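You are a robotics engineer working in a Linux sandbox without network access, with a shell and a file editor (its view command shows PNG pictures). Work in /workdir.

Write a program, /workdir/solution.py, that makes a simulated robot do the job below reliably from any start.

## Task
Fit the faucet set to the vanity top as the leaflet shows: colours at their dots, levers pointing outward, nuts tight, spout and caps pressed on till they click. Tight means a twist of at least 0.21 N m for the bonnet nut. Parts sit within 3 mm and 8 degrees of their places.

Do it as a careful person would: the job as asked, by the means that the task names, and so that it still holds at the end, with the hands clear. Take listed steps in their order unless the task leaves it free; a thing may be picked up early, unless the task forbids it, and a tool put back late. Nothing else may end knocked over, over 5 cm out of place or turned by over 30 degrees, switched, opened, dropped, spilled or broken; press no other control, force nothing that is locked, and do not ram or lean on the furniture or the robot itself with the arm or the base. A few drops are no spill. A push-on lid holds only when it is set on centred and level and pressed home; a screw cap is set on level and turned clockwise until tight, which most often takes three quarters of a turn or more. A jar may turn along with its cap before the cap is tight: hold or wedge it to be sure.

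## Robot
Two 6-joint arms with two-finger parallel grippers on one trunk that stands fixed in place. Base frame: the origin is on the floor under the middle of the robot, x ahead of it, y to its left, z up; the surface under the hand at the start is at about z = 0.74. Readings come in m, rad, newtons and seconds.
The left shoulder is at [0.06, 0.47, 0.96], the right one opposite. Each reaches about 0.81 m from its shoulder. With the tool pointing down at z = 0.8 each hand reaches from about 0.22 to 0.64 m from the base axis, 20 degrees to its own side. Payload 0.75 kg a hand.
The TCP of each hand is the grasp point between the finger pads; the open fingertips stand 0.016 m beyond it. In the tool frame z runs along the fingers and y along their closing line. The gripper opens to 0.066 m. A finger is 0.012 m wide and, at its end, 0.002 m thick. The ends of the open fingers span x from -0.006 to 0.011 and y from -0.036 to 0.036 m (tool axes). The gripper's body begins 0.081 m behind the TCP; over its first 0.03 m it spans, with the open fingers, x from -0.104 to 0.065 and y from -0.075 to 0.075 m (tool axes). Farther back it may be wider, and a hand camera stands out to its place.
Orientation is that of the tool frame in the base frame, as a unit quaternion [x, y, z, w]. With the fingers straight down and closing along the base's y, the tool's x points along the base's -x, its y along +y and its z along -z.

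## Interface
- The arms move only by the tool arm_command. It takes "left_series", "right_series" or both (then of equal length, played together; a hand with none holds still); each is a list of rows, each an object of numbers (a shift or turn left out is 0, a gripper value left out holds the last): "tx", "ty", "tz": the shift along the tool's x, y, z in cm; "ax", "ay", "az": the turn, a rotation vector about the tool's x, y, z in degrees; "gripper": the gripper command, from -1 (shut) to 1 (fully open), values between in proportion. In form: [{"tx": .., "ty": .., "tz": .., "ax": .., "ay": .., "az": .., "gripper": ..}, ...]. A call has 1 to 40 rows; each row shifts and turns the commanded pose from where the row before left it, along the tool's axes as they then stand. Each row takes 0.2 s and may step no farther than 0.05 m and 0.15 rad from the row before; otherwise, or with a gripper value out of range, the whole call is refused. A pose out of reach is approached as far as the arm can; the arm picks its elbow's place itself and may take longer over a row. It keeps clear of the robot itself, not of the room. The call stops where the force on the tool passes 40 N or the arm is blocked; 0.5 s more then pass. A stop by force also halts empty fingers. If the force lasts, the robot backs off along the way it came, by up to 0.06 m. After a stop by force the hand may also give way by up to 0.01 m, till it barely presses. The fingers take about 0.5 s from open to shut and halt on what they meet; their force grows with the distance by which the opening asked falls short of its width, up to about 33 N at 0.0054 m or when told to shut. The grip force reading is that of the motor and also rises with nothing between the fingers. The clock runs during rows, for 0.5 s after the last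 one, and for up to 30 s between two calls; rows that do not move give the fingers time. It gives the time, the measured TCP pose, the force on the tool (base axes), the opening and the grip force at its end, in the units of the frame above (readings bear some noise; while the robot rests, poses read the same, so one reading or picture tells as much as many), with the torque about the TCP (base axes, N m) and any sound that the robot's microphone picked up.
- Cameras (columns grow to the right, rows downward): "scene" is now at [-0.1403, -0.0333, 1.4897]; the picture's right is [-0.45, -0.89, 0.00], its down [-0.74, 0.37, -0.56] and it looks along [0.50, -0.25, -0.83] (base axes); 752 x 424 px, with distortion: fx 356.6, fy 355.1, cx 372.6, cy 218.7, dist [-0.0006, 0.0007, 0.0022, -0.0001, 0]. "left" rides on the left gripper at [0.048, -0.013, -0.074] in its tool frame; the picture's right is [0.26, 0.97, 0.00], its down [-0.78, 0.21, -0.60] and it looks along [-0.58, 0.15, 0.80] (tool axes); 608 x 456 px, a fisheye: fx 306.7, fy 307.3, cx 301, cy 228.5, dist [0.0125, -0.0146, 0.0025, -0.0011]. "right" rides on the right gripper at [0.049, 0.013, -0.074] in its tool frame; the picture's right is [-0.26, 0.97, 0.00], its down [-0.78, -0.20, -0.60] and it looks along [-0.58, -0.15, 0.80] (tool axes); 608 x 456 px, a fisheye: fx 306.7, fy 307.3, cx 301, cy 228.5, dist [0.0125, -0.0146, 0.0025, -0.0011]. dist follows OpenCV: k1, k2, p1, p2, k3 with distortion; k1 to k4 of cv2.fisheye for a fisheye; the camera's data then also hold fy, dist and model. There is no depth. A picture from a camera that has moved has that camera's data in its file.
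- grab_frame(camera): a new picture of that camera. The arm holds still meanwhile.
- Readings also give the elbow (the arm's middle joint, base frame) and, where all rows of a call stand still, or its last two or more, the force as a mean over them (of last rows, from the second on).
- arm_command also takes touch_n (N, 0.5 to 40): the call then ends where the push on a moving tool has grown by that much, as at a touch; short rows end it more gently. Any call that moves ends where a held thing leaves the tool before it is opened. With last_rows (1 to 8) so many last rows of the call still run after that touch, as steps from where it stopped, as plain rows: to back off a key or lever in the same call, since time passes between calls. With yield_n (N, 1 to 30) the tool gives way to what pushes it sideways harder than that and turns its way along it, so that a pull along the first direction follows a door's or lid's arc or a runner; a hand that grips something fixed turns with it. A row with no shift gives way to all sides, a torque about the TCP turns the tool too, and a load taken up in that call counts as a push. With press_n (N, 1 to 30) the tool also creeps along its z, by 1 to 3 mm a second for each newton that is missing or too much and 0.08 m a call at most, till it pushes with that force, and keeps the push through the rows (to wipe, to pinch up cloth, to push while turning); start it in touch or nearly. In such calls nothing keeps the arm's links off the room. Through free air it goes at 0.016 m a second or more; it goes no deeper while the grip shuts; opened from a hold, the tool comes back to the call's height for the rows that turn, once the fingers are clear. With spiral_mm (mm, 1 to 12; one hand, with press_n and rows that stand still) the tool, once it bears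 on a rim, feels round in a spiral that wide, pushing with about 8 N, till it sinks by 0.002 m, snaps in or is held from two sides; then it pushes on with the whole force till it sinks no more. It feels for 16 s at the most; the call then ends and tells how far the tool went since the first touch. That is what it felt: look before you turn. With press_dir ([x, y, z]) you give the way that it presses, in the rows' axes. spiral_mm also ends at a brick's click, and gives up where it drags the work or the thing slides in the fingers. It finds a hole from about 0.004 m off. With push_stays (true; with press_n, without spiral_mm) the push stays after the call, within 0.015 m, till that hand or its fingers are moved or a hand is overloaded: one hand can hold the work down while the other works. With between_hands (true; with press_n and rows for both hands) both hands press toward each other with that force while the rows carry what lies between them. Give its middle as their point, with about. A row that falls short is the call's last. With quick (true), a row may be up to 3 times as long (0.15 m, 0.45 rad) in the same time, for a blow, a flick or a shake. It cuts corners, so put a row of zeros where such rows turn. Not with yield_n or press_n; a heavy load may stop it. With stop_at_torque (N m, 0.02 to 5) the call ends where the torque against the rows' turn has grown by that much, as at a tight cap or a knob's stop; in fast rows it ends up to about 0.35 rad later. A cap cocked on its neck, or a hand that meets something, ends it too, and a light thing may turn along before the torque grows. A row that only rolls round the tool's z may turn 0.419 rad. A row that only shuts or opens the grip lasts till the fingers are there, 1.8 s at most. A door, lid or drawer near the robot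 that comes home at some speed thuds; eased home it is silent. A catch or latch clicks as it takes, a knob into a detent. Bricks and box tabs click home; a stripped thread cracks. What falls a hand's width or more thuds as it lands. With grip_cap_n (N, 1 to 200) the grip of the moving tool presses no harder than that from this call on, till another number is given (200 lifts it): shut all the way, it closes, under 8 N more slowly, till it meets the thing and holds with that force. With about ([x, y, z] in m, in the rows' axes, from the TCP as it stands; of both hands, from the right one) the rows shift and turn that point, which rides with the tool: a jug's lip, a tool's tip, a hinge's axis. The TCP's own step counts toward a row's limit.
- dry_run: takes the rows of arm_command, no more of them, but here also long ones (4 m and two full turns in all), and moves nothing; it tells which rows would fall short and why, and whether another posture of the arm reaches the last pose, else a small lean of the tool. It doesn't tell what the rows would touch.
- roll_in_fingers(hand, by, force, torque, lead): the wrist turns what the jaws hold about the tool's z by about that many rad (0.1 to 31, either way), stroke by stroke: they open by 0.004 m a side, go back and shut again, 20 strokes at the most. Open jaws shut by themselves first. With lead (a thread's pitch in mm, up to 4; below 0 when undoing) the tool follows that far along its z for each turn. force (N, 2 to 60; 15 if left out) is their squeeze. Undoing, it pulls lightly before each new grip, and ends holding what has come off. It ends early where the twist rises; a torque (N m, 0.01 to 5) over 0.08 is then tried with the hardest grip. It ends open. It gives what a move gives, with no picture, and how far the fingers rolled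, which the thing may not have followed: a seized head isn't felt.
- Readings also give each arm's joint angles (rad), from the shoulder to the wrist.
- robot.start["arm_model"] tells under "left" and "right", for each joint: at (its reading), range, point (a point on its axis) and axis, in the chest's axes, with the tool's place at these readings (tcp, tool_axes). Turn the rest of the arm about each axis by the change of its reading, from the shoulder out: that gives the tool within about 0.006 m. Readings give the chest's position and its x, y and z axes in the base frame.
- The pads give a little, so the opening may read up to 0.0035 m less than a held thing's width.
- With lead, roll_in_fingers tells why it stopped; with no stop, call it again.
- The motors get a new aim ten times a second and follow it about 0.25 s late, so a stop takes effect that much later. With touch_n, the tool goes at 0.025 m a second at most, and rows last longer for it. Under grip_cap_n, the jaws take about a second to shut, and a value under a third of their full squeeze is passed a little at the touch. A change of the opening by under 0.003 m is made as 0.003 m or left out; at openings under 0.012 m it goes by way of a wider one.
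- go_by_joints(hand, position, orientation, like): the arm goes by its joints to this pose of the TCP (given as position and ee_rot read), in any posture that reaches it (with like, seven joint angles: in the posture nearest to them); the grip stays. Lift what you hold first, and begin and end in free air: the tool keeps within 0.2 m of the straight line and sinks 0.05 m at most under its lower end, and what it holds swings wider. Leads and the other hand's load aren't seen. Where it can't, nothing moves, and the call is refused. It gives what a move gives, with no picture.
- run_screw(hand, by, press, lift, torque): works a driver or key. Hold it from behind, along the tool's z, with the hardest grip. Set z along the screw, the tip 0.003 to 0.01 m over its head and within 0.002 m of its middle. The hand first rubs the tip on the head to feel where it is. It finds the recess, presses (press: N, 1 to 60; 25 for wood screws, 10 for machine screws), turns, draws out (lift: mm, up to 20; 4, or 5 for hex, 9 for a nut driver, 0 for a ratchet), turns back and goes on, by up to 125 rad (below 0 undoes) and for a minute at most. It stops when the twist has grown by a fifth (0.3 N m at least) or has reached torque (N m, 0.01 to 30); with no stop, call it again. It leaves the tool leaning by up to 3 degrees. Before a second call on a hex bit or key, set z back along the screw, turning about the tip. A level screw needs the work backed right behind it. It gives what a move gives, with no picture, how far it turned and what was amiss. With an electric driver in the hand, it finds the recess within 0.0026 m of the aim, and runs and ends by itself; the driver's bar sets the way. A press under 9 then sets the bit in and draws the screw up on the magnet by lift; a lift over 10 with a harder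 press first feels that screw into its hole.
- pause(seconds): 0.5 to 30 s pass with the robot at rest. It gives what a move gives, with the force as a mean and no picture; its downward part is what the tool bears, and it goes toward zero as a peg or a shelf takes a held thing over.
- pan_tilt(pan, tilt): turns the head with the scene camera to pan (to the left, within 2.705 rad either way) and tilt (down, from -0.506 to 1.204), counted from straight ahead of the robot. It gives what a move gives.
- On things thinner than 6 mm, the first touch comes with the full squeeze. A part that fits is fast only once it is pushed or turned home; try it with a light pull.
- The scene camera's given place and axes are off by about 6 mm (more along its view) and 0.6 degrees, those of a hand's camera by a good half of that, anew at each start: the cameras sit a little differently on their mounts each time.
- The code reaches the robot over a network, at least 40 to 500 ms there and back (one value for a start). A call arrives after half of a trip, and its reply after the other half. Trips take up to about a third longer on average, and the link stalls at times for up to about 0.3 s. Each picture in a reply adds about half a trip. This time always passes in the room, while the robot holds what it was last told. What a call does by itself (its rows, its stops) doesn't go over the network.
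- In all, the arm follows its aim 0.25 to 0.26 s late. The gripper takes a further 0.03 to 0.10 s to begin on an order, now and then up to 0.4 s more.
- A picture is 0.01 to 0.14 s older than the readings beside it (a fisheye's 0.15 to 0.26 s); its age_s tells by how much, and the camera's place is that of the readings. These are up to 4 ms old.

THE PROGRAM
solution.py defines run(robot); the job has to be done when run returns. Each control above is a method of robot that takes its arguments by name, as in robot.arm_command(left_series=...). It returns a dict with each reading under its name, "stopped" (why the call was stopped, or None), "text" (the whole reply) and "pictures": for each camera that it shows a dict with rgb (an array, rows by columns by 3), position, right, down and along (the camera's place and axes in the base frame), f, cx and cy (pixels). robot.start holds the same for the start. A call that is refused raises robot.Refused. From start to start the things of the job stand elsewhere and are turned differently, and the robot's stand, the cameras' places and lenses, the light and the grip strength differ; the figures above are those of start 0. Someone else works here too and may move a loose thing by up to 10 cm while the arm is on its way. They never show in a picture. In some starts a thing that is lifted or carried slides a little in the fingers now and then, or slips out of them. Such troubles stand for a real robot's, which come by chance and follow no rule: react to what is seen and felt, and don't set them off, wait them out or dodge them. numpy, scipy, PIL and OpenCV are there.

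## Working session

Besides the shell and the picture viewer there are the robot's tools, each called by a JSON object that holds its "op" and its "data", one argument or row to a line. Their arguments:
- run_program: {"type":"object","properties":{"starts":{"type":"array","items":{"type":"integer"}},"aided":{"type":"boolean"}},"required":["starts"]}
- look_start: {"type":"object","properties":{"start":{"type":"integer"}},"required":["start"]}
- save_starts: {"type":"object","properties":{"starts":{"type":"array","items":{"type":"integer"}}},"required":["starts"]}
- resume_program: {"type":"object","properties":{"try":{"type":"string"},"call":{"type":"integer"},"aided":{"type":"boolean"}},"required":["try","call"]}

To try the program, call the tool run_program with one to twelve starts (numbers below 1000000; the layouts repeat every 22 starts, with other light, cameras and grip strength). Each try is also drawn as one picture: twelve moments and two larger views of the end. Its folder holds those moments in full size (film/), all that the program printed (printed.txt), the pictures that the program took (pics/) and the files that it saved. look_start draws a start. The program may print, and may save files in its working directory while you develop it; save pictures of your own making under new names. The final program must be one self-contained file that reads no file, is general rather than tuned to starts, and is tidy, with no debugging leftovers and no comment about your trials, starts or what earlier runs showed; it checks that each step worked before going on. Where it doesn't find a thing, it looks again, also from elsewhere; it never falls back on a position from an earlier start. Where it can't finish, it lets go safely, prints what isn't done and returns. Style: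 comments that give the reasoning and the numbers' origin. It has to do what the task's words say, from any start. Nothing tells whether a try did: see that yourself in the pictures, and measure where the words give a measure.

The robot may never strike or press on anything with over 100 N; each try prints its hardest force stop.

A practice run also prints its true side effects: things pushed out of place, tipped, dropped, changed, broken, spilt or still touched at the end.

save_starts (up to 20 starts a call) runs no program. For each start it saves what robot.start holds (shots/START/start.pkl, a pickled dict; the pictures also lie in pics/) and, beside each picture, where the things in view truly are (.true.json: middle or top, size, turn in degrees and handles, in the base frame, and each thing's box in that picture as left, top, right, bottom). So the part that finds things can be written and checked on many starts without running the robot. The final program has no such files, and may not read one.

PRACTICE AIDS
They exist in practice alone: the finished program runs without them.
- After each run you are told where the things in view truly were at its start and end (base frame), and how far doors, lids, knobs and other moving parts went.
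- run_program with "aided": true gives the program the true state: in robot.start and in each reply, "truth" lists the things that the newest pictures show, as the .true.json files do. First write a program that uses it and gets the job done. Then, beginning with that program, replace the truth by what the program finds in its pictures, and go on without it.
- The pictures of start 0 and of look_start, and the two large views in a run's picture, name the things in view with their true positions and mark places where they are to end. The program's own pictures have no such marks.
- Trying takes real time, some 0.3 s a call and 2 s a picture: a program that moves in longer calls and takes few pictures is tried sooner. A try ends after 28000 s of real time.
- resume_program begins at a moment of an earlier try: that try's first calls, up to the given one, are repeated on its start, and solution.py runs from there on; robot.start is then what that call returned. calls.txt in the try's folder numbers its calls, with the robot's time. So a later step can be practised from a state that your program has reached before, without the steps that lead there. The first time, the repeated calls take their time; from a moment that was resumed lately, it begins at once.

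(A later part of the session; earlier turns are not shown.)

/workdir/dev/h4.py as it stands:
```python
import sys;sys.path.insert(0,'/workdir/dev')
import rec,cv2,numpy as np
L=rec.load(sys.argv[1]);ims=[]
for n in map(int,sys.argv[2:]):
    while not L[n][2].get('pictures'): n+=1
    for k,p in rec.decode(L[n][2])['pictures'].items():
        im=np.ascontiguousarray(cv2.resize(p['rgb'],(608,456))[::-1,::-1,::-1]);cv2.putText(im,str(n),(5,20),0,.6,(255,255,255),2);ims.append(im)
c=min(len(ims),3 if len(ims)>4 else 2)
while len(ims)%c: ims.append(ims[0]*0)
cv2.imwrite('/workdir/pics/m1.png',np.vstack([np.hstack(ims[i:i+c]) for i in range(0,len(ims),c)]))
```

```bash
cd /workdir && cat src/g_world.py
```

```text
# ---------------------------------------------------------------- where things are

class Thing:
    """Something on the table. In a holder, it may be sunk in, and has to rise to be clear."""

    def __init__(self, kind, pose, holder=None, sunk=-1.0, clear=0.0):
        self.kind, self.pose, self.holder, self.sunk, self.clear = kind, pose, holder, sunk, clear
        self.fitted = False

    def put(self, pose, sunk=-1.0, clear=0.0):
        self.pose, self.holder, self.sunk, self.clear = pose, None, sunk, clear

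    @property
    def points(self):
        return self.pose(self.kind.points)

    @property
    def middle(self):
        return self.pose(self.kind.middle)

    @property
    def doubt(self):
        """How it may lie otherwise than thought. What stands upright has its height and tilt from the ground."""
        height, tilt = (0.6 * MM, 0.8 * DEG) if self.pose.axis[2] > np.cos(3.5 * DEG) else (2 * MM, 4 * DEG)
        return spread(4 * MM, height, tilt, 4 * DEG, self.pose.R)

    def nudge(self, twist):
        self.pose = self.pose.nudged(twist)

    def is_at(self, pose):
        """Within the task's 3 mm and 8 degrees; a part that hasn't dropped in shows by its height.
        A turn of 4 degrees takes a lever's middle 2 mm aside."""
        off, skew = self.pose(Z * self.kind.middle) - pose(Z * self.kind.middle), pose.twist_to(self.pose)[3:]
        return (norm(off[:2]) < 3 * MM and abs(off[2]) < 2.5 * MM and norm(skew[:2]) < 7 * DEG
                and (self.kind.round or abs(skew[2]) < 4 * DEG))


class Belief:
    """A Kalman filter over the errors of both arms and the poses of the things. Each sighting
    tells where a thing is and, at the same time, how far the arm is from where it reads."""
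    # What no calibration removes: the encoders' ticks, as they show at the camera.
    JITTER = spread(0.25 * MM, 0.3 * MM, 0.07 * DEG, 0.07 * DEG)

    def __init__(self):
        self.spans, self.covariance = {}, np.zeros((0, 0))

    def doubt(self, owner, covariance):
        """Enters an arm or thing anew, forgetting how well it was known."""
        if owner not in self.spans:
            self.spans[owner] = slice(len(self.covariance), len(self.covariance) + len(covariance))
            self.covariance = np.pad(self.covariance, (0, len(covariance)))
        span = self.spans[owner]
        self.covariance[span] = self.covariance[:, span] = 0
        self.covariance[span, span] = covariance

    def expect(self, view, thing):
        """How the thing's apparent twist depends on the state, and its covariance."""
        arm, tiny = view.arm, 1e-6
        cameras = [Chain(*arm.build, arm.errors + step).pose(view.q) @ arm.mount
                   for step in np.eye(len(arm.errors)) * tiny]
        cameras += [view.pose.nudged(step) for step in np.eye(6) * tiny]
        shifts = np.transpose([thing.pose.twist_to(view.pose @ c.inv @ thing.pose) for c in cameras]) / tiny
        slopes = np.zeros((6, len(self.covariance)))
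        slopes[:, self.spans[arm]], slopes[:, self.spans[thing]] = shifts[:, :-6], np.eye(6)
        return slopes, slopes @ self.covariance @ slopes.T + shifts[:, -6:] @ self.JITTER @ shifts[:, -6:].T

    def learn(self, thing, match, slopes, doubt):
        """Takes in a match that was fitted with that doubt round the thing's pose."""
        gain = self.covariance @ slopes.T @ np.linalg.inv(doubt)
        change = gain @ thing.pose.twist_to(match.pose)
        remains = np.linalg.inv(np.linalg.inv(doubt) + match.information)
        self.covariance -= gain @ (doubt - remains) @ gain.T
        self.covariance = (self.covariance + self.covariance.T) / 2
        for owner, span in self.spans.items():
            owner.nudge(change[span])


def dots_in(view, channel):
    """Where round spots of a primary colour on white lie, if they are at the deck's height."""
    rgb = view.rgb.astype(np.float32)
    strong = rgb[..., channel] > 1.45 * np.delete(rgb, channel, 2).max(2) * (1 if channel == 0 else 0.85) + 5
    count, _, stats, centres = cv2.connectedComponentsWithStats((strong & (view.clear > 0)).astype(np.uint8))
    found = []
    for area, centre in zip(stats[1:, cv2.CC_STAT_AREA], centres[1:]):
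        place = view.on_level(centre, DECK)
        rim = disc(8, 16)[0]
        if area > 15 and 0.4 < area / (cv2.contourArea(view.project(place + rim).astype(np.float32)) + 1) < 1.8:
            around = view.sample(rgb, view.project(place + 2 * rim)).min(1)
            if np.median(around) > 2 * view.sample(rgb, centre).min():
                found.append(place)
    return found


def colours_of(picture, white, cloth):
    """Sorts pixels by value and by red and blue over green, all relative to the deck's white."""
    rgb = np.float32((picture + 2.0) / white)
    value, red, blue = rgb.max(-1), rgb[..., 0] / rgb[..., 1], rgb[..., 2] / rgb[..., 1]
    like_cloth = np.hypot(red - cloth[0] / cloth[1], blue - cloth[2] / cloth[1]) < 0.1
    plain = (np.hypot(red - 1, blue - 1.03) < 0.17) & ~like_cloth
    change = np.log((picture + np.float32(20)) / (cv2.medianBlur(picture, 121) + np.float32(20)))
    odd = cv2.dilate(np.uint8(np.ptp(change, axis=-1) / 0.12 + abs(change.mean(-1)) / 0.3 > 1), np.ones((3, 3)))
    tests = ((CLOTH, like_cloth), (BLACK, (value < 0.2) | plain & (value < 0.42)),
             (GREY, plain & (value > 0.33) & (value < 0.85)), (WHITE, plain & (value > 0.7)),
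             (WOOD, (abs(red - 1.2) < 0.12) & (abs(blue - 0.74) < 0.11)), (BRASS, (abs(red - 1.25) < 0.25) & (blue < 0.63)),
             (RED, (red > 1.7) & (value > 0.2)), (BLUE, (blue > 1.55) & (value > 0.25)), (ODD, odd))
    return sum(test.astype(np.uint16) * np.uint16(colour) for colour, test in tests)


class Mosaic:
    """How far several views agree on a colour, at any height above a patch of ground."""
    STEP = 3 * MM

    def __init__(self, views, centre, reach, terrain=None):
        xs, ys = np.meshgrid(*(np.arange(c - r, c + r, self.STEP) for c, r in zip(centre, reach)), indexing='ij')
        heights = terrain.height(np.dstack([xs, ys])) if terrain else np.full(xs.shape, TABLE)
        self.views, self.ground, self.layers, self.shares = views, np.dstack([xs, ys, heights]), {}, {}

    def share(self, colour, level):
        if level not in self.layers:
            pixels = [view.project(self.ground + Z * level * self.STEP) for view in self.views]
            shown = np.array([view.shows(p) & (unit(view.pose.p - self.ground)[..., 2] > 0.55)
                              for view, p in zip(self.views, pixels)])
            seen = [view.sample(view.colours, p, cv2.INTER_NEAREST) for view, p in zip(self.views, pixels)]
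            self.layers[level] = seen * shown, shown.sum(0)
        if (colour, level) not in self.shares:
            seen, count = self.layers[level]
            self.shares[colour, level] = np.float32((seen & colour > 0).sum(0) / (count + 0.3))
        return self.shares[colour, level]

    def likely(self, looks, postures, free, count):
        """The poses whose colours are most like the looks, with their scores."""
        scores = []
        for posture in postures:
            score = 1
            for colour, points in looks:
                cells = np.round(posture(points) / self.STEP).astype(int)
                size = abs(cells[:, :2]).max()
                stencil = np.zeros((2 * size + 1,) * 2)
                stencil[cells[:, 0] + size, cells[:, 1] + size] = 1
                share = self.share(colour, round(cells[:, 2].mean()))
                score = score * abs(cv2.filter2D(share, -1, stencil / stencil.sum(), borderType=cv2.BORDER_CONSTANT))
            scores.append(score ** (1 / len(looks)))
        best, which = np.max(scores, 0), np.argmax(scores, 0)
        best = 0.9 * best + 0.1 * cv2.GaussianBlur(best, (0, 0), 3)   # gives a plateau a peak
        peaks = np.argwhere((best == cv2.dilate(best, np.ones((9, 9)))) & (best > 0.2) & free)
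        return [(postures[which[peak]].shifted(self.ground[peak]), best[peak])
                for peak in sorted(map(tuple, peaks), key=lambda peak: -best[peak])[:count]]


def seek(view, shape, pose, doubt, reach, restarts):
    """Fits a shape that may lie as far as the reach beside the line of sight to its pose."""
    sight = pose.p - view.pose.p
    across = unit(np.cross(sight, view.pose.R[:, 0]))
    shifts = grid(reach, max(norm(sight) / view.focal[0], reach / 25), across, np.cross(unit(sight), across))
    slid = view.slide(shape, pose, shifts)
    return view.best_fit(shape, [slid @ restart for restart in restarts], doubt, pose)


class Scene:
    """The vanity and the parts, as far as they have been seen."""

    def __init__(self, arms):
        self.arms, self.belief, self.vanity, self.parts = arms, Belief(), None, []
        self.furniture, self.whites, self.cloths = [STAND], {}, {}

    def find_vanity(self, views):
        """Finds the vanity by its two dots and calibrates both arms on it."""
        pairs = [(view, red, blue) for view in views for red in dots_in(view, 0) for blue in dots_in(view, 2)]
        pairs.sort(key=lambda pair: abs(norm(pair[1] - pair[2]) - norm(DOTS[0] - DOTS[1])))
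        for first, red, blue in pairs[:8]:
            self.red_side = int(red[1] < blue[1])
            R = turn(Z * heading(np.cross(blue - red if self.red_side else red - blue, Z)))
            self.vanity = Thing(Kind('vanity', VANITY), Pose((red + blue) / 2 - R @ DOTS.mean(0), R))
            self.reopen(spread(0.03, 1e-6, yaw=0.1))
            if self.sight_vanity(first):
                break
        else:
            raise Trouble('the vanity was not found')
        views = sorted(views, key=lambda view: norm(view.pose.p - first.pose.p))
        missed = [view for view in views[1:] if not self.sight_vanity(view)]
        for view in missed:
            self.sight_vanity(view)
        # The first corrections are too large to be linear, so the filter starts over from there.
        # From now on the vanity stays put: all other poses are relative to it.
        self.reopen(spread(1e-6, 1e-6))
        used = [view.arm for view in views if self.sight_vanity(view)]
        if min(used.count(arm) for arm in self.arms) < 2:
            raise Trouble('the vanity was seen too seldom')

    def reopen(self, vanity_doubt):
        self.belief.doubt(self.vanity, vanity_doubt)
        for arm in self.arms:
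            self.belief.doubt(arm, ARM_DOUBT)

    def exposed(self, thing):
        """The thing's shape, less what the vanity and its fittings hide of it."""
        others = [self.vanity] + [part for part in self.parts if part.fitted and norm(part.pose.p - thing.pose.p) < 0.15]
        return Exposed(thing.kind.shape, thing.sunk,
                       [(other.kind.shape, thing.pose.inv @ other.pose) for other in others if other is not thing])

    def sight_vanity(self, view):
        vanity, shape = self.vanity, self.exposed(self.vanity)
        slopes, doubt = self.belief.expect(view, vanity)
        unsure = np.sqrt(doubt[0, 0] + doubt[1, 1])
        match = view.fit(shape, vanity.pose, doubt)
        if match.score < 0.65 and match.seen > 0.2 and unsure > 2 * MM:
            shifts = [dot - vanity.pose(DOTS[side]) for channel, side in ((0, self.red_side), (2, 1 - self.red_side))
                      for dot in dots_in(view, channel)]
            for shift in [np.zeros(3)] + [shift for shift in shifts if norm(shift) < 4 * unsure]:
                rough = view.fit(Group(*DECK_MARKS), vanity.pose.shifted(shift), doubt, vanity.pose,
                                 (25, 18, 12, 8, 5))
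                match = max(match, view.fit(shape, rough.pose, doubt, vanity.pose), key=lambda m: m.score)
        trace('vanity', view, vanity, match)
        if match.score < 0.55 or match.seen < 0.2:
            return False
        self.belief.learn(vanity, match, slopes, doubt)
        return True

    def terrain(self, without=(), more=()):
        bodies = [*more] + [self.vanity.pose(points) for points in VANITY_BODIES]
        return Terrain(bodies + self.furniture + [part.points for part in self.parts if part not in without])

    def learn_colours(self, views):
        """Each camera has its own cast: takes white from the deck, and the table's colour beside it."""
        def commonest(arm, points):
            pixels = [(view, view.project(self.vanity.pose(points))) for view in views if view.arm is arm]
            samples = np.concatenate([v.sample(v.rgb, p)[v.shows(p)] for v, p in pixels]) + 2.0
            alike = norm(unit(samples)[:, None] - unit(samples)) < 0.025
            return np.median(samples[alike[alike.sum(1).argmax()]], 0)

        self.whites = {arm: commonest(arm, box((-200, -100, 30), (-180, -50, 50, 180), [0])) for arm in self.arms}
        rim = self.vanity.pose(np.linspace(CORNERS, np.roll(CORNERS, -1, 0), 20, axis=1).reshape(-1, 3))
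        for view in views:
            cv2.fillPoly(view.clear, [np.int32(view.project(rim))], 0)
        beside = box(range(-220, 0, 30), (-500, -420, -340, 340, 420, 500), [-85])
        self.cloths = {arm: commonest(arm, beside) / self.whites[arm] for arm in self.arms}

    def find_leaflet(self, views):
        """The leaflet stands behind the vanity, where the hands have to keep clear of it."""
        edges, shifts, found = Wire(*map(line, SHEET, np.roll(SHEET, 1, 0), [12] * 4)), grid(0.13, 5 * MM), []
        for yaw in np.arange(-24, 25, 3) * DEG:
            pose = self.vanity.pose @ Pose((0.22, 0, TABLE - DECK), turn(Z * yaw))
            scores = np.divide(*np.sum([view.tally(edges, pose, shifts) for view in views], 0))
            found.append((scores.max(), pose.shifted(shifts[scores.argmax()])))
        score, pose = max(found, key=lambda pair: pair[0])
        trace('leaflet', score * 100, self.vanity.pose.inv(pose.p) * 1000, heading(pose.R[:, 0]) / DEG)
        self.furniture.append(pose(filled(LEAFLET, 0.03)))

    def unsettle(self, thing, *deviations):
        self.belief.doubt(thing, spread(*deviations, thing.pose.R) if deviations else thing.doubt)

    def sight(self, view, thing, least=0.45):
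        """Corrects the thing's pose, and the arm's, by a view; tells whether the view shows it."""
        slopes, doubt = self.belief.expect(view, thing)
        shape, unsure = self.exposed(thing), np.sqrt(np.trace(doubt[:3, :3]))
        if thing.kind.holds:
            match = view.fit(shape, thing.pose, doubt, reaches=(12, 8, 5, 3, 2)[3 * int(unsure < 3 * MM):])
        else:
            match = seek(view, shape, thing.pose, doubt, 2 * unsure, thing.kind.restarts)
        twist = thing.pose.twist_to(match.pose)
        trace('sight', view, thing, match)
        if match.score < least or match.seen < 0.25 or twist @ np.linalg.solve(doubt, twist) > 5 ** 2:
            return False
        self.belief.learn(thing, match, slopes, doubt)
        return True

    @staticmethod
    def witnesses(views, thing):
        """The three nearest views that show the thing."""
        shares = {view: view.shows(view.project(thing.points)).mean() for view in views}
        return sorted((view for view in views if shares[view] > 0.45),
                      key=lambda view: norm(view.pose.p - thing.middle) / shares[view])[:3]

    def support(self, views, thing):
        """How well the edges in the best views bear out that the thing is about there."""
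        shape, doubt = self.exposed(thing), thing.doubt
        scores = [(view.fit(shape, thing.pose, doubt, reaches=(12, 8, 5, 3, 2)) if thing.kind.holds else
                   seek(view, shape, thing.pose, doubt, 5 * MM, thing.kind.restarts)).score
                  for view in self.witnesses(views, thing)]
        return np.mean(sorted(scores)[-2:]) if scores else 0.0

    def align(self, views, thing, reach=10 * MM, step=1.25 * MM):
        """Slides the thing to where the views show most of its outline; gives that share."""
        shifts = grid(reach, step)
        tallies = [view.tally(thing.kind.shape, thing.pose, shifts) for view in self.witnesses(views, thing)]
        if len(tallies) < 2:
            return 0.0
        shares = np.divide(*np.sum(tallies, 0))
        thing.pose = thing.pose.shifted(shifts[shares.argmax()])
        return shares.max()

    def enter(self, views, thing):
        self.unsettle(thing)
        for view in self.witnesses(views, thing):
            self.sight(view, thing, 0.4)
        self.parts.append(thing)
        return thing

    def mosaic(self, views, centre, reach, terrain=None):
        for view in views:
            if view.colours is None:
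                view.colours = colours_of(view.rgb, self.whites[view.arm], self.cloths[view.arm])
        return Mosaic(views, centre, reach, terrain)

    def vacant(self, ground):
        """Which points of this patch are on level ground that nothing known takes up."""
        marks = [self.vanity.pose(shape.hull() + place) for shape, place in VANITY.members[1:]]
        taken = self.terrain(more=[points + Z * 2 * MM for points in marks]).height(ground)
        level = cv2.morphologyEx(ground[..., 2], cv2.MORPH_GRADIENT, np.ones((5, 5))) < 8 * MM
        return level & (taken < ground[..., 2] + MM) & (taken < DECK + MM)

    def comb(self, kind, mosaic, free):
        """Where a standing part's outline fits best on all the free ground; colours fail in shadow."""
        things = [Thing(kind, Pose(place)) for place in mosaic.ground[::10, ::10][free[::10, ::10]]]
        return sorted(things, key=lambda thing: -self.align(mosaic.views, thing, 24 * MM, 2 * MM))[:8]

    def standing(self, kind, mosaic, count):
        """Things of this kind that stand on the table, found by their colours; the likeliest first."""
        free = self.vacant(mosaic.ground)
        found = mosaic.likely(kind.looks, kind.postures([-Z], 5), free, count + 5)
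        rated = [(score, self.support(mosaic.views, Thing(kind, pose)), Thing(kind, pose)) for pose, score in found]
        rated.sort(key=lambda rating: -rating[0] * rating[1] ** 2)
        trace('hunt', kind, rated)
        things = [thing for _, support, thing in rated[:count] if support > 0.45]
        if kind is RING and len(things) < count:
            for thing in self.comb(kind, mosaic, free):
                new = all(norm(thing.middle - other.middle) > 0.03 for other in things + self.parts)
                if new and self.support(mosaic.views, thing) > 0.4:
                    things.append(thing)
        return things[:count]

    def find_parts(self, views):
        """Enters what is still missing of the set; tells what the views don't show."""
        mosaic, missing = self.mosaic(views, self.vanity.pose.p, (0.33, 0.6)), []
        for kind, count in INVENTORY.items():
            count -= sum(part.kind is kind for part in self.parts)
            found = self.standing(kind, mosaic, count) if count else []
            missing += [kind.name] * (count - len(found))
            for thing in found:
                self.enter(views, thing)
                for content, seat, clear in kind.holds:
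                    self.enter(views, Thing(content, thing.pose @ seat, thing, kind.top - seat.p[2] - 0.1 * MM, clear))
        return missing

    def find_stray(self, kind, views, centre, reach, seats):
        """Finds a part that may have come to rest anyhow, or in one of some seats; None if it can't."""
        small = [part for part in self.parts if not part.kind.holds]
        for view, part in itertools.product(views, small):
            if not part.fitted:
                view.cover(part.points, 1)
        mosaic = self.mosaic(views, centre, (reach + 0.05,) * 2, self.terrain(small))
        free = self.vacant(mosaic.ground) & (norm((mosaic.ground - centre)[..., :2]) < reach)
        step = 5 if np.ptp(kind.points) > 0.06 else 12   # degrees: a step moves its ends by some 4 mm
        seats = [Thing(kind, seat.pose, sunk=seat.sunk, clear=seat.clear)
                 for seat in seats if norm(seat.middle - centre) < reach + 0.1]
        seats.sort(key=lambda seat: -self.align(views, seat, 2.5 * MM))
        rated = [(self.support(views, seat), seat) for seat in seats[:8]]
        for down in (-Z, *kind.falls):
            postures = kind.postures([down], step)
            found = [pair for posture in postures for pair in mosaic.likely([(ODD, kind.points)], [posture], free, 8)]
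            things = [Thing(kind, pose) for pose, _ in sorted(found, key=lambda pair: -pair[1])[:100]]
            things += self.comb(kind, mosaic, free) if kind.round and down[2] == -1 else []
            shares = {thing: self.align(views, thing) for thing in things}
            # Other edges may pass for the outline in each view by itself, but hardly in all at once.
            rated += [(min(self.support(views, thing), 1.15 * shares[thing]), thing)
                      for thing in sorted(things, key=shares.get)[-3:]]
        rated.sort(key=lambda pair: -pair[0])
        trace('hunt', kind, [(0, support, thing) for support, thing in rated])
        return rated[0][1] if rated and rated[0][0] > 0.5 else None
```

```bash
cd /workdir && cat dev/ev.py dev/h5.py | head -30; python3 dev/h5.py 029_start26 spout 1158 1170; python3 dev/h5.py 029_start26 spout 1176 1180;python3 dev/h5.py 029_start26 spout 1195 1199; python3 dev/h5.py 029_start25 spout 948 954; python3 dev/h4.py 029_start26 1153 1163 1197 1230
```

```text
"""truth track of a named thing: dev/ev.py run name from to [side]"""
import sys;sys.path.insert(0,'/workdir/dev')
import rec,numpy as np
from scipy.spatial.transform import Rotation
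f0=lambda v:'('+' '.join('%.0f'%x for x in v)+')'
def track(L,name,a,b,s='right'):
    last=None
    for i in range(a,min(b+1,len(L))):
        n,k,r=L[i]
        if s+'_position' not in r: continue
        p=np.array(r[s+'_position']);R=Rotation.from_quat(r[s+'_ee_rot']).as_matrix()
        T=[t for t in r.get('truth',[]) if name in t['name']]
        if not T: continue
        t=min(T,key=lambda t:np.linalg.norm(t['centre']-p));c=np.array(t['centre']);rel=(c-p)@R*1000;w=r[s+'_gripper_width']*1000
        key=np.r_[rel,t['tilt'],w];key2=np.r_[c*1000,t['tilt'],w]
        if last is None or (abs(key-last[0]).max()>2.2 and abs(key2-last[1]).max()>1.2) or i==b or 'heard' in r['text']:
            print(i,f0(c*1000),'t%d y%d'%(t['tilt'],t['yaw']),'rel',f0(rel),'w%.1f'%w,'F',f0(r[s+'_force']),*[l for l in r['text'].split('\n') if 'heard' in l]);last=key,key2
if __name__=='__main__':
    track(rec.load(sys.argv[1]),sys.argv[2],int(sys.argv[3]),int(sys.argv[4]),*sys.argv[5:])
import sys;sys.path.insert(0,'/workdir/dev')
import rec,numpy as np
L=rec.load(sys.argv[1]);s=(sys.argv[5:] or ['right'])[0]
for n in range(int(sys.argv[3]),int(sys.argv[4])+1):
    r=L[n][2]
    if s+'_position' not in r: continue
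    T=[t for t in r.get('truth',[]) if sys.argv[2] in t['name']];T.sort(key=lambda t:np.linalg.norm(np.subtract(t['centre'],r[s+'_position'])))
    print(n,r['clock'],r[s+'_position'],r[s+'_gripper_width'],r[s+'_force'],[(t['centre'],t['tilt'],t['yaw'],t['foot_top_z']) for t in T[:1]],*[l for l in r['text'].split('\n') if 'heard' in l or 'stopped' in l])
1158 2259.4 [0.7262, -0.6604, 0.8739] 0.042 [2.9, -0.9, 4.0] []
1159 2261.1 [0.7262, -0.6604, 0.8738] 0.0268 [-7.9, 2.5, 3.6] []
1160 2263.7 [0.7229, -0.6595, 0.9096] 0.0268 [5.0, -2.1, -11.5] []
1161 2266.0 [0.7045, -0.6496, 0.9975] 0.0268 [10.9, -3.0, 1.2] [] stopped in row 8 (right hand): the force on the tool passed its limit at 40 N (the readings are from after the stop); the commanded pose is now the measured one
1162 2271.1 [0.5686, -0.2509, 1.0187] 0.0271 [-4.0, 0.8, 21.1] []
1164 2273.5 [0.5652, -0.2641, 1.0075] 0.0271 [8.6, 5.4, -1.0] []
1165 2274.8 [0.5652, -0.2584, 1.0102] 0.0271 [-0.2, -0.2, -5.2] []
1166 2276.4 [0.5658, -0.2576, 1.0057] 0.0271 [0.6, 0.9, 1.8] []
1167 2277.9 [0.5659, -0.2575, 1.0029] 0.0271 [0.4, 0.2, 2.3] []
1168 2279.2 [0.5659, -0.2574, 0.9998] 0.0271 [0.3, -0.6, 1.6] []
1169 2280.6 [0.5661, -0.2578, 0.9975] 0.0271 [-0.4, 0.4, 1.4] []
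1170 2281.9 [0.566, -0.2573, 0.9952] 0.0268 [0.9, 1.2, 2.3] []
1176 2291.2 [0.5682, -0.2591, 0.9724] 0.0268 [-0.4, 0.9, 4.9] []
1177 2292.7 [0.569, -0.2582, 0.9722] 0.0268 [-2.2, 0.8, 9.9] []
1178 2293.8 [0.567, -0.2585, 0.9714] 0.0268 [-2.1, -1.3, 6.9] []
1179 2294.9 [0.5664, -0.2591, 0.971] 0.0268 [1.3, 1.3, 7.9] []
1180 2296.1 [0.5647, -0.2586, 0.9704] 0.0268 [-2.0, -1.0, 6.5] []
1195 2313.3 [0.5654, -0.2575, 0.9702] 0.0268 [-3.8, -1.3, 8.3] []
1196 2316.3 [0.5661, -0.2636, 1.0136] 0.0268 [1.0, 2.1, 2.2] []
1198 2319.0 [0.5679, -0.2568, 1.0048] 0.0268 [-10.7, -6.4, -6.3] []
1199 2320.3 [0.5669, -0.2556, 1.0012] 0.0268 [8.1, 3.8, 0.5] []
948 1742.7 [0.6176, -0.7497, 0.8697] 0.0431 [1.2, -1.0, 3.7] [([0.588, -0.757, 0.829], 0, -77.0, [0.758, 0.9])]
949 1744.4 [0.6177, -0.75, 0.8687] 0.0269 [2.9, -3.1, 6.4] [([0.588, -0.757, 0.829], 0, -78.0, [0.758, 0.9])]
950 1746.8 [0.6156, -0.7493, 0.9087] 0.0269 [5.0, -3.3, -9.1] [([0.587, -0.755, 0.868], 1, -77.0, [0.796, 0.94])]
951 1748.8 [0.6026, -0.7442, 0.9894] 0.0269 [6.2, -4.6, 1.2] [([0.571, -0.748, 0.95], 3, -78.0, [0.877, 1.023])] stopped in row 7 (right hand): the force on the tool passed its limit at 40 N (the readings are from after the stop); the commanded pose is now the measured one
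952 1754.0 [0.5176, -0.2946, 0.9949] 0.0269 [0.1, 0.8, 2.5] [([0.486, -0.3, 0.952], 1, -90.0, [0.88, 1.024])]
954 1755.9 [0.5202, -0.2959, 0.996] 0.0269 [-2.0, -0.6, -4.8] [([0.489, -0.301, 0.952], 1, -90.0, [0.88, 1.025])]
```

View /workdir/pics/m1.png

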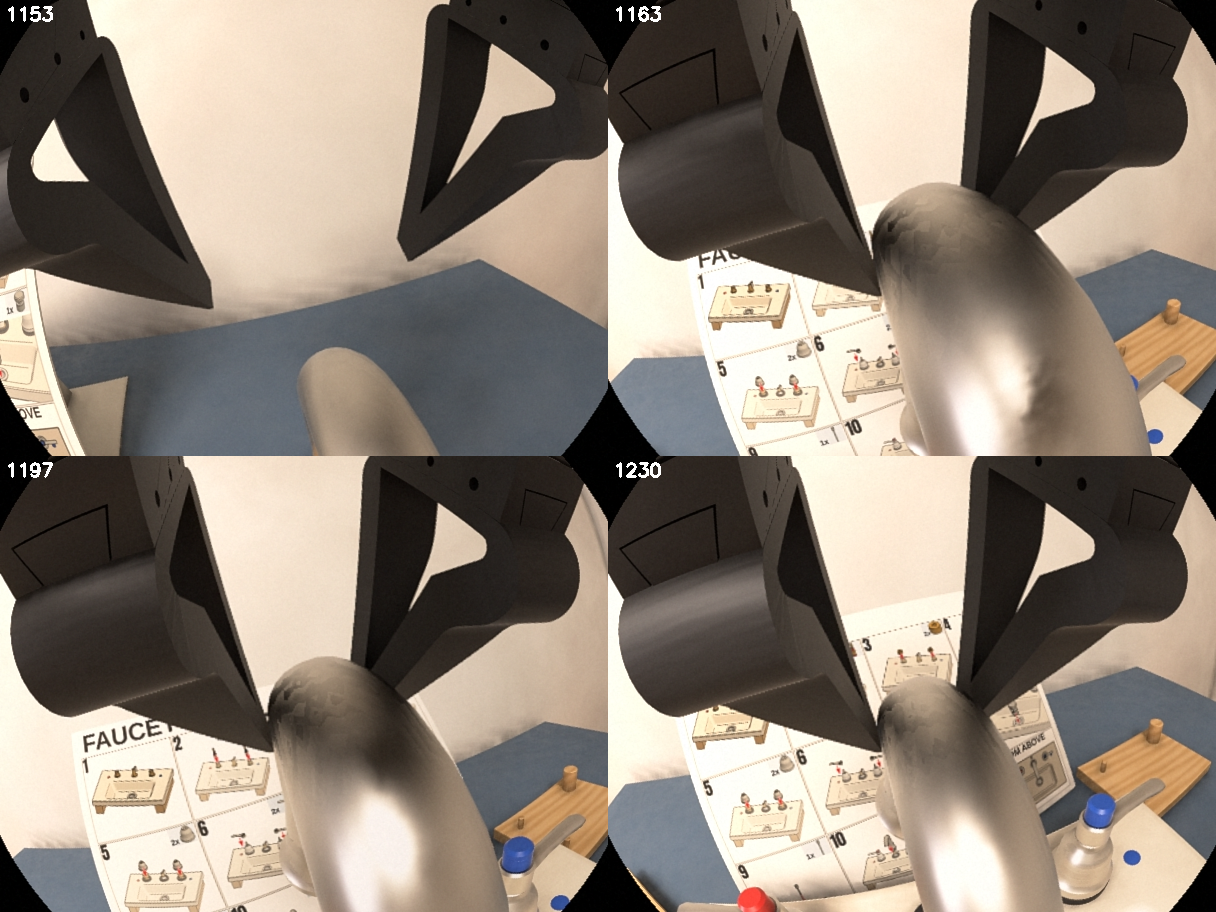

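```bash
cd /workdir && cat dev/lib.py | head -60; grep -l "hand.pkl" dev/*.py; sed -n 1,200p src/c_vision.py | grep -n "def \|class "
```

```text
import glob,sys,pickle,os
sys.path.insert(0,'/workdir/dev')
for _f in sorted(glob.glob('/workdir/src/[a-z]_*.py')): exec(compile(open(_f).read(),_f,'exec'))
np.set_printoptions(precision=2,suppress=True,linewidth=200)
def crop(view,items,size=300,rgb=None,pad=1.25,label='',box=None):
    """items: (shape,pose)"""
    O=[view.outline(s,p)[1] for s,p in items];A=np.concatenate(O)
    A=np.clip(A,0,[608,456]);c=(A.min(0)+A.max(0))/2;h=max((A.max(0)-A.min(0)).max()*pad/2,15)
    if box: c=np.array(box[:2],float);h=box[2]
    k=size/2/h
    M=np.array([[-k,0,size/2+k*c[0]],[0,-k,size/2+k*c[1]]])
    im=cv2.warpAffine((view.rgb if rgb is None else rgb).astype(np.uint8)[:,:,::-1],M,(size,size),flags=cv2.INTER_CUBIC)
    for j,o in enumerate(O):
        for p,s in zip(o,view.shows(o)):
            q=M@[p[0],p[1],1];cv2.circle(im,(int(q[0]*8),int(q[1]*8)),6,[(0,255,0),(255,0,255),(0,255,255)][j%3] if s else (0,0,255),-1,cv2.LINE_AA,3)
    cv2.putText(im,label,(2,12),0,.4,(0,0,0),3);cv2.putText(im,label,(2,12),0,.4,(255,255,255))
    return im
def sheet(ims,cols=5,name='m1'):
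    ims=list(ims)
    while len(ims)%cols: ims.append(ims[0]*0)
    cv2.imwrite(f'/workdir/pics/{name}.png',np.vstack([np.hstack(ims[i:i+cols]) for i in range(0,len(ims),cols)]))
def picpose(p): return Pose(p['position'],Rotation.from_matrix(np.c_[p['right'],p['down'],p['along']]).as_matrix())
from scipy.spatial import cKDTree
def measure(v,pix,nor,reach):
    steps=np.arange(-np.ceil(2*reach),np.ceil(2*reach)+.1,.25)
    a,c=v.contrast(pix[:,None]+steps[:,None]*nor[:,None],nor[:,None])
    lo,mid,hi=a[:,:-8],a[:,4:-4],a[:,8:];pk=(mid>=a[:,3:-5])&(mid>a[:,5:-3]);off=steps[4:-4]+np.clip((hi-lo)/np.maximum(4*mid-2*lo-2*hi,1e-6),-.5,.5)
    st=pk*v.edgeness(c[:,4:-4]);b=np.arange(len(pix)),(st*np.sqrt(mid)*np.exp(-.5*(off/reach)**2)).argmax(1)
    return off[b],st[b]/(1+(2*off[b]/reach)**2)
def multifit(make,par,obs,sig=1.5,reaches=(3,3,2,2,1.5,1.2,1.2),free=None,fixed=(),quiet=False):
    """make(par)->shape ; obs: list of [view,pose]; free: per-view pose spread"""
    names=[k for k in par if k not in fixed];p0=dict(par);par=dict(par);pri=[o[1] for o in obs]
    for reach in reaches:
        base=make(par);pert=[make({**par,k:par[k]+.1}) for k in names];H=np.eye(len(names))/sig**2;g=np.array([p0[k]-par[k] for k in names])/sig**2;keep=[];rs=[]
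        for o,pr in zip(obs,pri):
            v,pose=o;pt,pix,nor=v.outline(base,pose,2);s=v.shows(pix)
            if s.sum()<15: continue
            pt,pix,nor=pt[s],pix[s],nor[s];off,w=measure(v,pix,nor,reach);J=[]
            for sh in pert:
                p2,x2,n2=v.outline(sh,pose,2);d,i=cKDTree(p2).query(pt);c=(n2[i]*nor).sum(1)
                j=((x2[i]-pix)*unit(nor+n2[i]*np.sign(c)[:,None])).sum(1)/.1;lim=1.5*.307/norm(pose(pt)-v.pose.p)
                J.append(j*(np.abs(c)>.9)*(np.abs(j)<lim))
            J=np.array(J).T;rs.append(off[w>.3])
            if free is not None:
                K=np.transpose([((v.project(pose.nudged(st)(pt))-pix)*nor).sum(1) for st in np.eye(6)*1e-5])/1e-5;S=np.diag(free**-2.)
                A=np.linalg.inv(K.T@(K*w[:,None])+S);Bm=K.T@(J*w[:,None]);b=K.T@(w*off)+S@pose.twist_to(pr);H-=Bm.T@A@Bm;g-=Bm.T@A@b;keep.append((o,A,Bm,b))
            H+=J.T@(J*w[:,None]);g+=J.T@(w*off)
        d=np.linalg.solve(H,g)
        for k,x in zip(names,d): par[k]+=x
        for o,A,Bm,b in keep: o[1]=o[1].nudged(A@(b-Bm@d))
    if not quiet: print(len(rs),'views, mad %.2f'%np.median(np.abs(np.concatenate(rs))),' '.join(f'{k}={par[k]:.2f}({s:.2f})' for k,s in zip(names,np.sqrt(np.diag(np.linalg.inv(H))))))
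    return par
def trace(*a): pass
def _named():
    G=globals();N={k:v for k,v in G.items() if isinstance(v,type) and k[0].isupper()}
    N.update({k.name:k for k in [*GRIPS,BLOCK,BOARD]});return N
def save_state(job,path):
    ids={id(v):k for k,v in _named().items()};ids[id(job.robot)]='robot'
    class P(pickle.Pickler):
        def persistent_id(s,o): return ids.get(id(o))
dev/g1.py
dev/n7.py
dev/tr.py
3:def circle(radius, height, angles):
9:def joined(outlines):
13:class Lathe:
18:    def __init__(self, *section):
29:    def hides(self, points, eye):
40:    def outline(self, eye, spacing):
65:    def hull(self):
70:class Wire:
73:    def __init__(self, *pieces):
76:    def outline(self, eye, spacing):
79:    def hull(self):
83:def line(a, b, count):
87:class Slab:
90:    def __init__(self, corners):
93:    def hull(self):
96:    def covers(self, points):
99:    def hides(self, points, eye):
103:    def outline(self, eye, spacing):
108:class Tube:
112:    def __init__(self, *knots):
118:    def hides(self, points, eye):
124:    def outline(self, eye, spacing):
136:    def hull(self):
141:class Group:
144:    def __init__(self, *members):
147:    def outline(self, eye, spacing):
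159:    def hides(self, points, eye):
163:    def hull(self):
167:class Exposed:
171:    def __init__(self, shape, height, solids=()):
174:    def outline(self, eye, spacing):
184:class Match:
188:    def __init__(self, pose, score=0.0, seen=0.0, information=np.zeros((6, 6))):
192:class View:
195:    def __init__(self, picture, camera=None):
```

```bash
cd /workdir && sed -n 150,331p src/c_vision.py
```

```text
            points, tangents = shape.outline(eye - offset, spacing)
            points = points + offset
            for other, (solid, place) in enumerate(self.members):
                if other != index and hasattr(solid, 'hides'):
                    shown = ~solid.hides(points - place, eye - place)
                    points, tangents = points[shown], tangents[shown]
            pieces.append((points, tangents))
        return joined(pieces)

    def hides(self, points, eye):
        return np.any([solid.hides(points - place, eye - place)
                       for solid, place in self.members if hasattr(solid, 'hides')], 0)

    def hull(self):
        return np.concatenate([shape.hull() + offset for shape, offset in self.members])


class Exposed:
    """What shows of a shape that is sunk in up to some height and stands among other solids,
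    which are given with their poses in its frame."""

    def __init__(self, shape, height, solids=()):
        self.shape, self.height, self.solids = shape, height, solids

    def outline(self, eye, spacing):
        points, tangents = self.shape.outline(eye, spacing)
        shown = points[:, 2] > self.height
        for solid, pose in self.solids:
            shown[shown] = ~solid.hides(pose.inv(points[shown]), pose.inv(eye))
        return points[shown], tangents[shown]


# ---------------------------------------------------------------- pictures

class Match:
    """A shape laid over a picture: its pose, the share of its outline that lies on edges,
    the share that is in view, and the information (inverse covariance) on its twist."""

    def __init__(self, pose, score=0.0, seen=0.0, information=np.zeros((6, 6))):
        self.pose, self.score, self.seen, self.information = pose, score, seen, information


class View:
    """A picture of a hand's fisheye, with the pose of the camera."""

    def __init__(self, picture, camera=None):
        self.camera = camera
        self.focal = np.array([picture['f'], picture['fy']])
        self.centre = np.array([picture['cx'], picture['cy']])
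        self.angles = np.linspace(0, 1.5, 400)
        self.radii = self.angles * np.polyval(np.r_[picture['dist'][::-1], 1], self.angles ** 2)
        # Blur mixes light, not grey values, so edges lie true in the squared picture.
        light = cv2.GaussianBlur(picture['rgb'].astype(np.float32) ** 2, (0, 0), 0.7)
        self.rgb = np.sqrt(light).astype(np.uint8)
        # Brightness and two colour differences; colour counts more, as shadows don't change it.
        mixed = light @ np.float32([[1 / 3, 1 / 3, 1 / 3], [0.8, 0, -0.8], [-0.5, 1, -0.5]]).T
        grey = np.sqrt(cv2.GaussianBlur(mixed[..., 0], (0, 0), 5) + 100)[..., None]
        # The slopes are in 32nds of a grey value per pixel. Dark patches have less grain, so theirs count more.
        gain = 0.5 / grey / np.minimum(grey / 100, 1) ** 0.4
        self.slopes = [np.int16(cv2.Scharr(mixed, -1, *order) * gain) for order in ((1, 0), (0, 1))]
        self.grain = max(18, float(np.percentile(norm(self.slopes[0][20:200:2, 100:500:2]), 40)))
        self.clear = np.zeros(self.rgb.shape[:2], np.uint8)
        cv2.circle(self.clear, tuple(self.centre.astype(int)), 332, 1, -1)   # the lens's image circle
        self.clear[:3] = self.clear[-3:] = self.clear[:, :3] = self.clear[:, -3:] = 0

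    @property
    def pose(self):
        return self.camera

    def project(self, points):
        local = self.pose.inv(points)
        angle = np.arctan2(norm(local[..., :2]), local[..., 2])
        radius = np.interp(angle, self.angles, self.radii)
        return self.centre + self.focal * unit(local[..., :2]) * radius[..., None]

    def rays(self, pixels):
        flat = (np.asarray(pixels, float) - self.centre) / self.focal
        angle = np.interp(norm(flat), self.radii, self.angles)[..., None]
        return np.concatenate([unit(flat) * np.sin(angle), np.cos(angle)], -1) @ self.pose.R.T

    def on_level(self, pixels, height):
        rays = self.rays(pixels)
        return self.pose.p + rays * (height - self.pose.p[2]) / np.minimum(rays[..., 2:], -1e-3)

    @staticmethod
    def sample(image, pixels, how=cv2.INTER_LINEAR):
        flat = np.asarray(pixels, np.float32).reshape(-1, 2)
        count = len(flat)
        flat = np.resize(flat, (count // 1000 + 1, 1000, 2))   # remap takes no very long rows
        values = cv2.remap(image, flat, None, how).reshape(-1, *image.shape[2:])
        return values[:count].reshape(*pixels.shape[:-1], *image.shape[2:])

    def shows(self, pixels):
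        return self.sample(self.clear, pixels, cv2.INTER_NEAREST) > 0

    def cover(self, points, margin=3):
        """Marks what lies behind the convex hull of these points as not seen."""
        hull = cv2.convexHull(np.round(self.project(points)).astype(np.int32))
        cv2.fillConvexPoly(self.clear, hull, 0)
        cv2.polylines(self.clear, [hull], True, 0, 2 * margin)

    def outline(self, shape, pose, pixels_apart=2.5):
        """The shape's edge points (in its own frame), their pixels and the normals there."""
        eye = pose.inv(self.pose.p)
        points, tangents = shape.outline(eye, pixels_apart * norm(eye) / self.focal[0])
        pixels = self.project(pose(points))
        along = unit(self.project(pose(points + 0.1 * MM * tangents)) - pixels)
        return points, pixels, along[:, ::-1] * [1, -1]

    def contrast(self, pixels, normals):
        """How steeply the picture changes across an edge, less how it changes along it."""
        dx, dy = (self.sample(slope, pixels) for slope in self.slopes)
        nx, ny = normals[..., :1].astype(np.float32), normals[..., 1:].astype(np.float32)
        across = norm(dx * nx + dy * ny)
        return across, np.maximum(across - norm(dx * ny - dy * nx), 0)

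    def edgeness(self, contrast):
        """From 0 for grain to 1 for a clear edge, so that no glint outweighs a whole rim."""
        return contrast ** 2 / (contrast ** 2 + (2.5 * self.grain) ** 2)

    def tally(self, shape, pose, shifts):
        """For each shift of the shape, how many points of its outline lie on edges, and out of how many."""
        points, _, normals = self.outline(shape, pose, 3.5)
        if not len(points):
            return np.zeros(len(shifts)), np.ones(len(shifts))
        every = max(1, len(points) // 120)
        pixels = self.project(pose(points[::every]) + shifts[:, None])
        shown = self.shows(pixels)
        edges = self.edgeness(self.contrast(pixels, normals[::every])[1]) * shown
        return edges.sum(1), shown.sum(1) + 0.2 * shown.shape[1] + 1

    def slide(self, shape, pose, shifts):
        return pose.shifted(shifts[np.divide(*self.tally(shape, pose, shifts)).argmax()])

    def fit(self, shape, pose, doubt, prior=None, reaches=(3, 2, 1.5, 1.2)):
        """Pulls the outline onto the nearest edges. The doubt is the covariance of the twist
        from the prior pose; the reaches tell how many pixels each round searches."""
        prior, stiffness = prior or pose, np.linalg.inv(doubt)
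        for reach in reaches:
            points, pixels, normals = self.outline(shape, pose)
            shown = self.shows(pixels)
            if shown.sum() < 8:
                return Match(pose)
            points, pixels, normals = points[shown], pixels[shown], normals[shown]
            steps = np.arange(-np.ceil(2 * reach), np.ceil(2 * reach) + 0.1, 0.5)
            across, contrast = self.contrast(pixels[:, None] + steps[:, None] * normals[:, None],
                                             normals[:, None])
            low, mid, high = across[:, :-4], across[:, 2:-2], across[:, 4:]
            peak = (mid >= across[:, 1:-3]) & (mid > across[:, 3:-1])
            offsets = steps[2:-2] + np.clip((high - low) / np.maximum(4 * mid - 2 * low - 2 * high, 1e-6),
                                            -0.5, 0.5)
            strength = peak * self.edgeness(contrast[:, 2:-2])
            appeal = strength * np.sqrt(mid) * np.exp(-0.5 * (offsets / reach) ** 2)
            best = np.arange(len(points)), appeal.argmax(1)
            offsets, strength = offsets[best], strength[best]
            weights = strength / (1 + (2 * offsets / reach) ** 2)
            slopes = np.transpose([((self.project(pose.nudged(step)(points)) - pixels) * normals).sum(1)
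                                   for step in np.eye(6) * 1e-5]) / 1e-5
            # Neighbouring edge points share their errors, so each counts as good to a pixel only.
            information = slopes.T @ (slopes * weights[:, None])
            pull = slopes.T @ (weights * offsets) + stiffness @ pose.twist_to(prior)
            twist = np.linalg.solve(information + stiffness, pull)
            pose = pose.nudged(twist)
        score = np.mean(strength * np.exp(-0.5 * (offsets - slopes @ twist) ** 2))
        return Match(pose, score, shown.mean(), information)

    def best_fit(self, shape, poses, doubt, prior):
        return max((self.fit(shape, pose, doubt, prior, (4, 3, 2, 1.5, 1.2)) for pose in poses), key=lambda m: m.score)


def grid(reach, step, u=X, v=Y):
    """Shifts that fill a disc in the plane of u and v."""
    ticks = np.arange(-int(reach / step), int(reach / step) + 1) * step
    a, b = (m.ravel() for m in np.meshgrid(ticks, ticks))
    inside = np.hypot(a, b) <= reach
    return a[inside, None] * u + b[inside, None] * v


def spread(level, height, tilt=1e-5, yaw=1e-5, axes=EYE):
    """The covariance of a twist in the given axes, from its standard deviations."""
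    root = np.diag([level, level, height, tilt, tilt, yaw]) @ block_diag(axes, axes)
    return root.T @ root
```

```bash
cd /workdir && cat dev/n7.py; for r in runs/02[6-9]_*; do awk '/PLAN spout/{p=1; match($0,/tilt [-0-9]+/); t=substr($0,RSTART,RLENGTH)} p&&/  hand /{print FILENAME,t,$0} p&&/sight spout/{printf "%s ", $4} p&&/lower/{match($0,/lower.*/);print "        ",substr($0,RSTART,120); p=0}' $r/out.txt | sed 's/runs.//;s/.out.txt//'; done
```

```text
# collects views of a kind: (run,n,what,picture view, prior pose) -> /tmp/obs_KIND.pkl
exec(open('/workdir/dev/lib.py').read());exec(open('/workdir/dev/tr.py').read())
name=sys.argv[1];obs=[]
for d in sorted(sum((glob.glob(f'runs/{a}*') for a in sys.argv[2:]),[])):
    run=d[5:];on=False;ev=[]
    for l in open(d+'/out.txt'):
        if 'PLAN' in l: on=name in l.split('(')[0];first=True;n0=int(re.search(r'(\d+) PLAN',l)[1]);where=np.array(re.search(r'PLAN[^(]*\((.*?)\)',l)[1].split(),float)*MM
        if 'FAIL' in l: on=False
        m=re.search(r'(\d+)   (hand|sight)',l)
        if on and m: ev.append((int(m[1]),'hand' if m[2]=='hand' else 'pick' if first else 'sits',where));first=False
    if not ev: continue
    H={}
    with open(d+'/hand.pkl','rb') as f:
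        while True:
            try: h=pickle.load(f);H[h['n']]=h
            except EOFError: break
    L=rec.load(run);rec_load=rec.load;rec.load=lambda r:L
    for n,what,where in ev:
        job,V=views_of(run,state_after(run,n),[n]);v=V[n];j0=load_state(f'{d}/{state_after(run,n,True)}.pkl');pad=None
        if what=='hand':
            h=H[n];pose=v.hand@Pose(*h['held']);pad=h['pad']
        elif what=='pick':
            pose=min((p for p in j0.scene.parts if name in p.kind.name),key=lambda p:norm(p.pose.p-where)).pose
            if norm(pose.p-where)>.01: continue
        else:
            new=[p for p in job.scene.parts if p.fitted and name in p.kind.name and not any(q.fitted and norm(q.pose.p-p.pose.p)<.001 and q.kind is p.kind for q in j0.scene.parts)]
            if not new: continue
            pose=new[0].pose
        tr=[t for t in L[n][2].get('truth',[]) if name.split()[-1] in t['name'] and 'centre' in t]
        tr=min(tr,key=lambda t:norm(t['centre']-pose.p),default=None)
        obs.append(dict(run=run,n=n,what=what,pic=L[n][2]['pictures'][v.arm.side],cam=(v.pose.p,v.pose.R),hand=(v.hand.p,v.hand.R),clear=np.packbits(v.clear),pose=(pose.p,pose.R),pad=pad,truth=tr,vy=heading(job.scene.vanity.pose.R[:,0])))
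    rec.load=rec_load
pickle.dump(obs,open(f'/tmp/obs_{name.split()[-1]}.pkl','wb'));print(len(obs))
0.79/0.77 027_start2 tilt 16 1142   hand 0.67/0.79 (3.2 0.4 0.7) d (-0.1 0.4 -0.3) rot (0.5 -0.2 -0.0) w27.0
         lower 10 free -10.7 max 8.8 (1.4 2.4 16.0)-1 (2.0 2.8 10.8)1 (7.6 4.6 10.5)5
0.73/0.80 0.77/1.00 0.82/1.00 0.84/1.00 0.77/0.79 027_start5 tilt 8 1259   hand 0.60/0.76 (-0.4 0.8 3.4) d (-4.2 0.8 1.3) rot (0.5 -0.1 -0.7) w26.9
         lower 14 free -11.4 max 2.9 (-0.2 0.8 -2.6)-0 (1.4 1.4 -3.8)2 (2.5 1.5 -3.9)4
0.73/0.95 028_start11 tilt 0 992   hand 0.78/0.74 (4.1 0.3 1.3) d (0.3 0.3 -1.4) rot (0.4 -0.6 -0.4) w26.9
         lower 13 free -1.7 max 1.2 (-0.1 0.5 -1.0)-2 (-0.1 0.2 -2.2)1 (0.5 0.4 -2.3)5
0.77/0.84 028_start12 tilt 8 858   hand 0.73/0.74 (4.9 0.4 1.2) d (0.9 0.4 -1.5) rot (0.3 -1.4 0.4) w26.9
         lower 13 free -1.2 max 1.2 (0.0 0.7 -0.8)-1 (0.2 0.7 -2.5)-1 (0.8 0.8 -2.8)5
0.87/0.54 028_start14 tilt 24 1120   hand 0.53/0.83 (1.3 0.1 0.7) d (-1.8 0.1 -0.2) rot (0.2 -0.2 -0.3) w27.0
         lower 14 free -1.2 max 3.9 (1.0 -0.9 -1.9)1 (2.1 -0.7 -2.4)2 (3.8 -0.7 -2.8)3
0.82/0.90 028_start17 tilt 0 978   hand 0.83/0.73 (4.5 0.2 2.1) d (0.5 0.2 -0.8) rot (0.2 -2.3 -0.0) w27.0
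         lower 12 free -10.7 max 1.9 (0.5 0.0 0.3)-1 (0.9 0.4 -2.2)-1 (1.6 0.5 -2.9)3
0.75/0.56 028_start19 tilt 24 1108   hand 0.48/0.95 (1.3 0.1 -2.9) d (-2.4 0.1 -6.0) rot (-0.0 -10.9 0.1) w27.0
         lower 1 free 9.4 max 3.1 (2.3 2.1 41.8)9
0.84/0.84 028_start21 tilt 8 973   hand 0.66/0.78 (4.2 0.4 4.8) d (-0.5 0.4 2.2) rot (-0.2 -0.8 0.0) w26.9
         lower 10 free -2.1 max 3.5 (0.0 0.5 16.3)-1 (0.1 1.2 9.7)-2 (3.1 1.8 9.4)4
0.81/0.78 029_start23 tilt 16 1220   hand 0.74/0.84 (5.9 -0.1 -1.9) d (1.9 -0.1 -3.6) rot (0.1 -2.4 0.7) w26.9
         lower 13 free -1.7 max 2.5 (0.1 0.5 -0.2)-1 (0.7 0.6 -1.3)3 (2.3 0.9 -1.4)4
0.84/0.63 029_start25 tilt 23 953   hand 0.70/0.84 (2.3 0.1 1.0) d (-1.5 0.1 -0.8) rot (0.0 -0.2 0.4) w26.9
         lower 14 free -0.9 max 3.2 (0.0 0.1 -2.2)-1 (1.3 0.4 -2.3)2 (3.2 0.5 -2.5)3
0.89/0.40 029_start26 tilt 40 1163   hand 0.39/0.40 (16.8 0.1 16.1) d (14.0 0.1 13.3) rot (0.6 11.2 0.4) w27.1
         lower 11 free -0.5 max 5.3 (2.4 -0.4 8.3)0 (3.5 -0.5 6.1)1 (5.3 0.0 6.1)5
029_start26 tilt 34 1230   hand 0.51/0.77 (4.3 -0.0 10.9) d (-2.4 -0.3 -1.1) rot (0.4 -20.0 0.6) w26.8
         lower 8 free -8.7 max 0.9 (-0.8 -0.1 23.5)-8 (-0.2 0.0 17.8)-1 (0.4 0.4 15.4)5
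0.78/0.88 029_start28 tilt 0 887   hand 0.83/0.71 (3.8 0.2 0.6) d (-0.2 0.2 -1.2) rot (0.3 -0.3 -0.2) w27.0
         lower 14 free -2.5 max 1.2 (-0.7 0.3 -0.5)-2 (-0.5 0.1 -2.1)-1 (-0.2 0.2 -2.8)4
0.85/0.82 029_start29 tilt 8 1132   hand 0.77/0.76 (2.9 0.3 0.2) d (0.1 0.3 -1.1) rot (0.4 -0.6 -0.2) w26.8
         lower 14 free -11.2 max 2.4 (0.1 0.5 -1.2)-2 (0.6 0.9 -2.4)2 (1.7 0.9 -2.5)3
0.85/0.86 029_start30 tilt 0 962   hand 0.84/0.68 (4.8 0.3 0.2) d (-0.1 0.3 -2.1) rot (0.2 -0.1 -0.3) w26.9
         lower 12 free -1.7 max 1.9 (0.9 0.3 0.3)-2 (0.2 0.3 -2.6)-1 (0.8 0.5 -2.8)3
0.81/0.85 029_start32 tilt 8 886   hand 0.82/0.78 (4.5 0.3 0.4) d (0.7 0.3 -1.6) rot (0.3 -0.2 0.6) w27.1
         lower 13 free -3.9 max 2.3 (1.0 0.9 1.3)-1 (1.3 0.9 -2.1)-1 (2.0 1.0 -2.2)3
0.72/0.90 029_start33 tilt 0 913   hand 0.79/0.73 (3.2 0.2 0.5) d (0.3 0.2 -1.3) rot (0.1 -0.2 -0.6) w26.9
         lower 13 free -2.5 max 1.9 (1.0 0.1 0.5)-2 (1.1 0.3 -2.0)-2 (1.8 0.6 -2.5)5
0.86/0.59 029_start35 tilt 24 1020   hand 0.44/0.99 (1.8 -0.1 -0.1) d (-1.5 -0.1 0.4) rot (0.2 -0.1 -0.3) w26.9
         lower 14 free -1.1 max 3.4 (0.4 0.3 -3.1)1 (2.4 0.4 -3.5)2 (3.4 0.2 -3.6)4
0.76/0.81 029_start38 tilt 16 907   hand 0.64/0.78 (4.5 0.3 2.5) d (0.1 0.3 0.4) rot (0.1 -1.1 -0.4) w26.9
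         lower 14 free -1.5 max 4.1 (1.3 -0.4 -3.5)-2 (2.2 -0.0 -3.8)2 (4.1 0.8 -4.0)7
```

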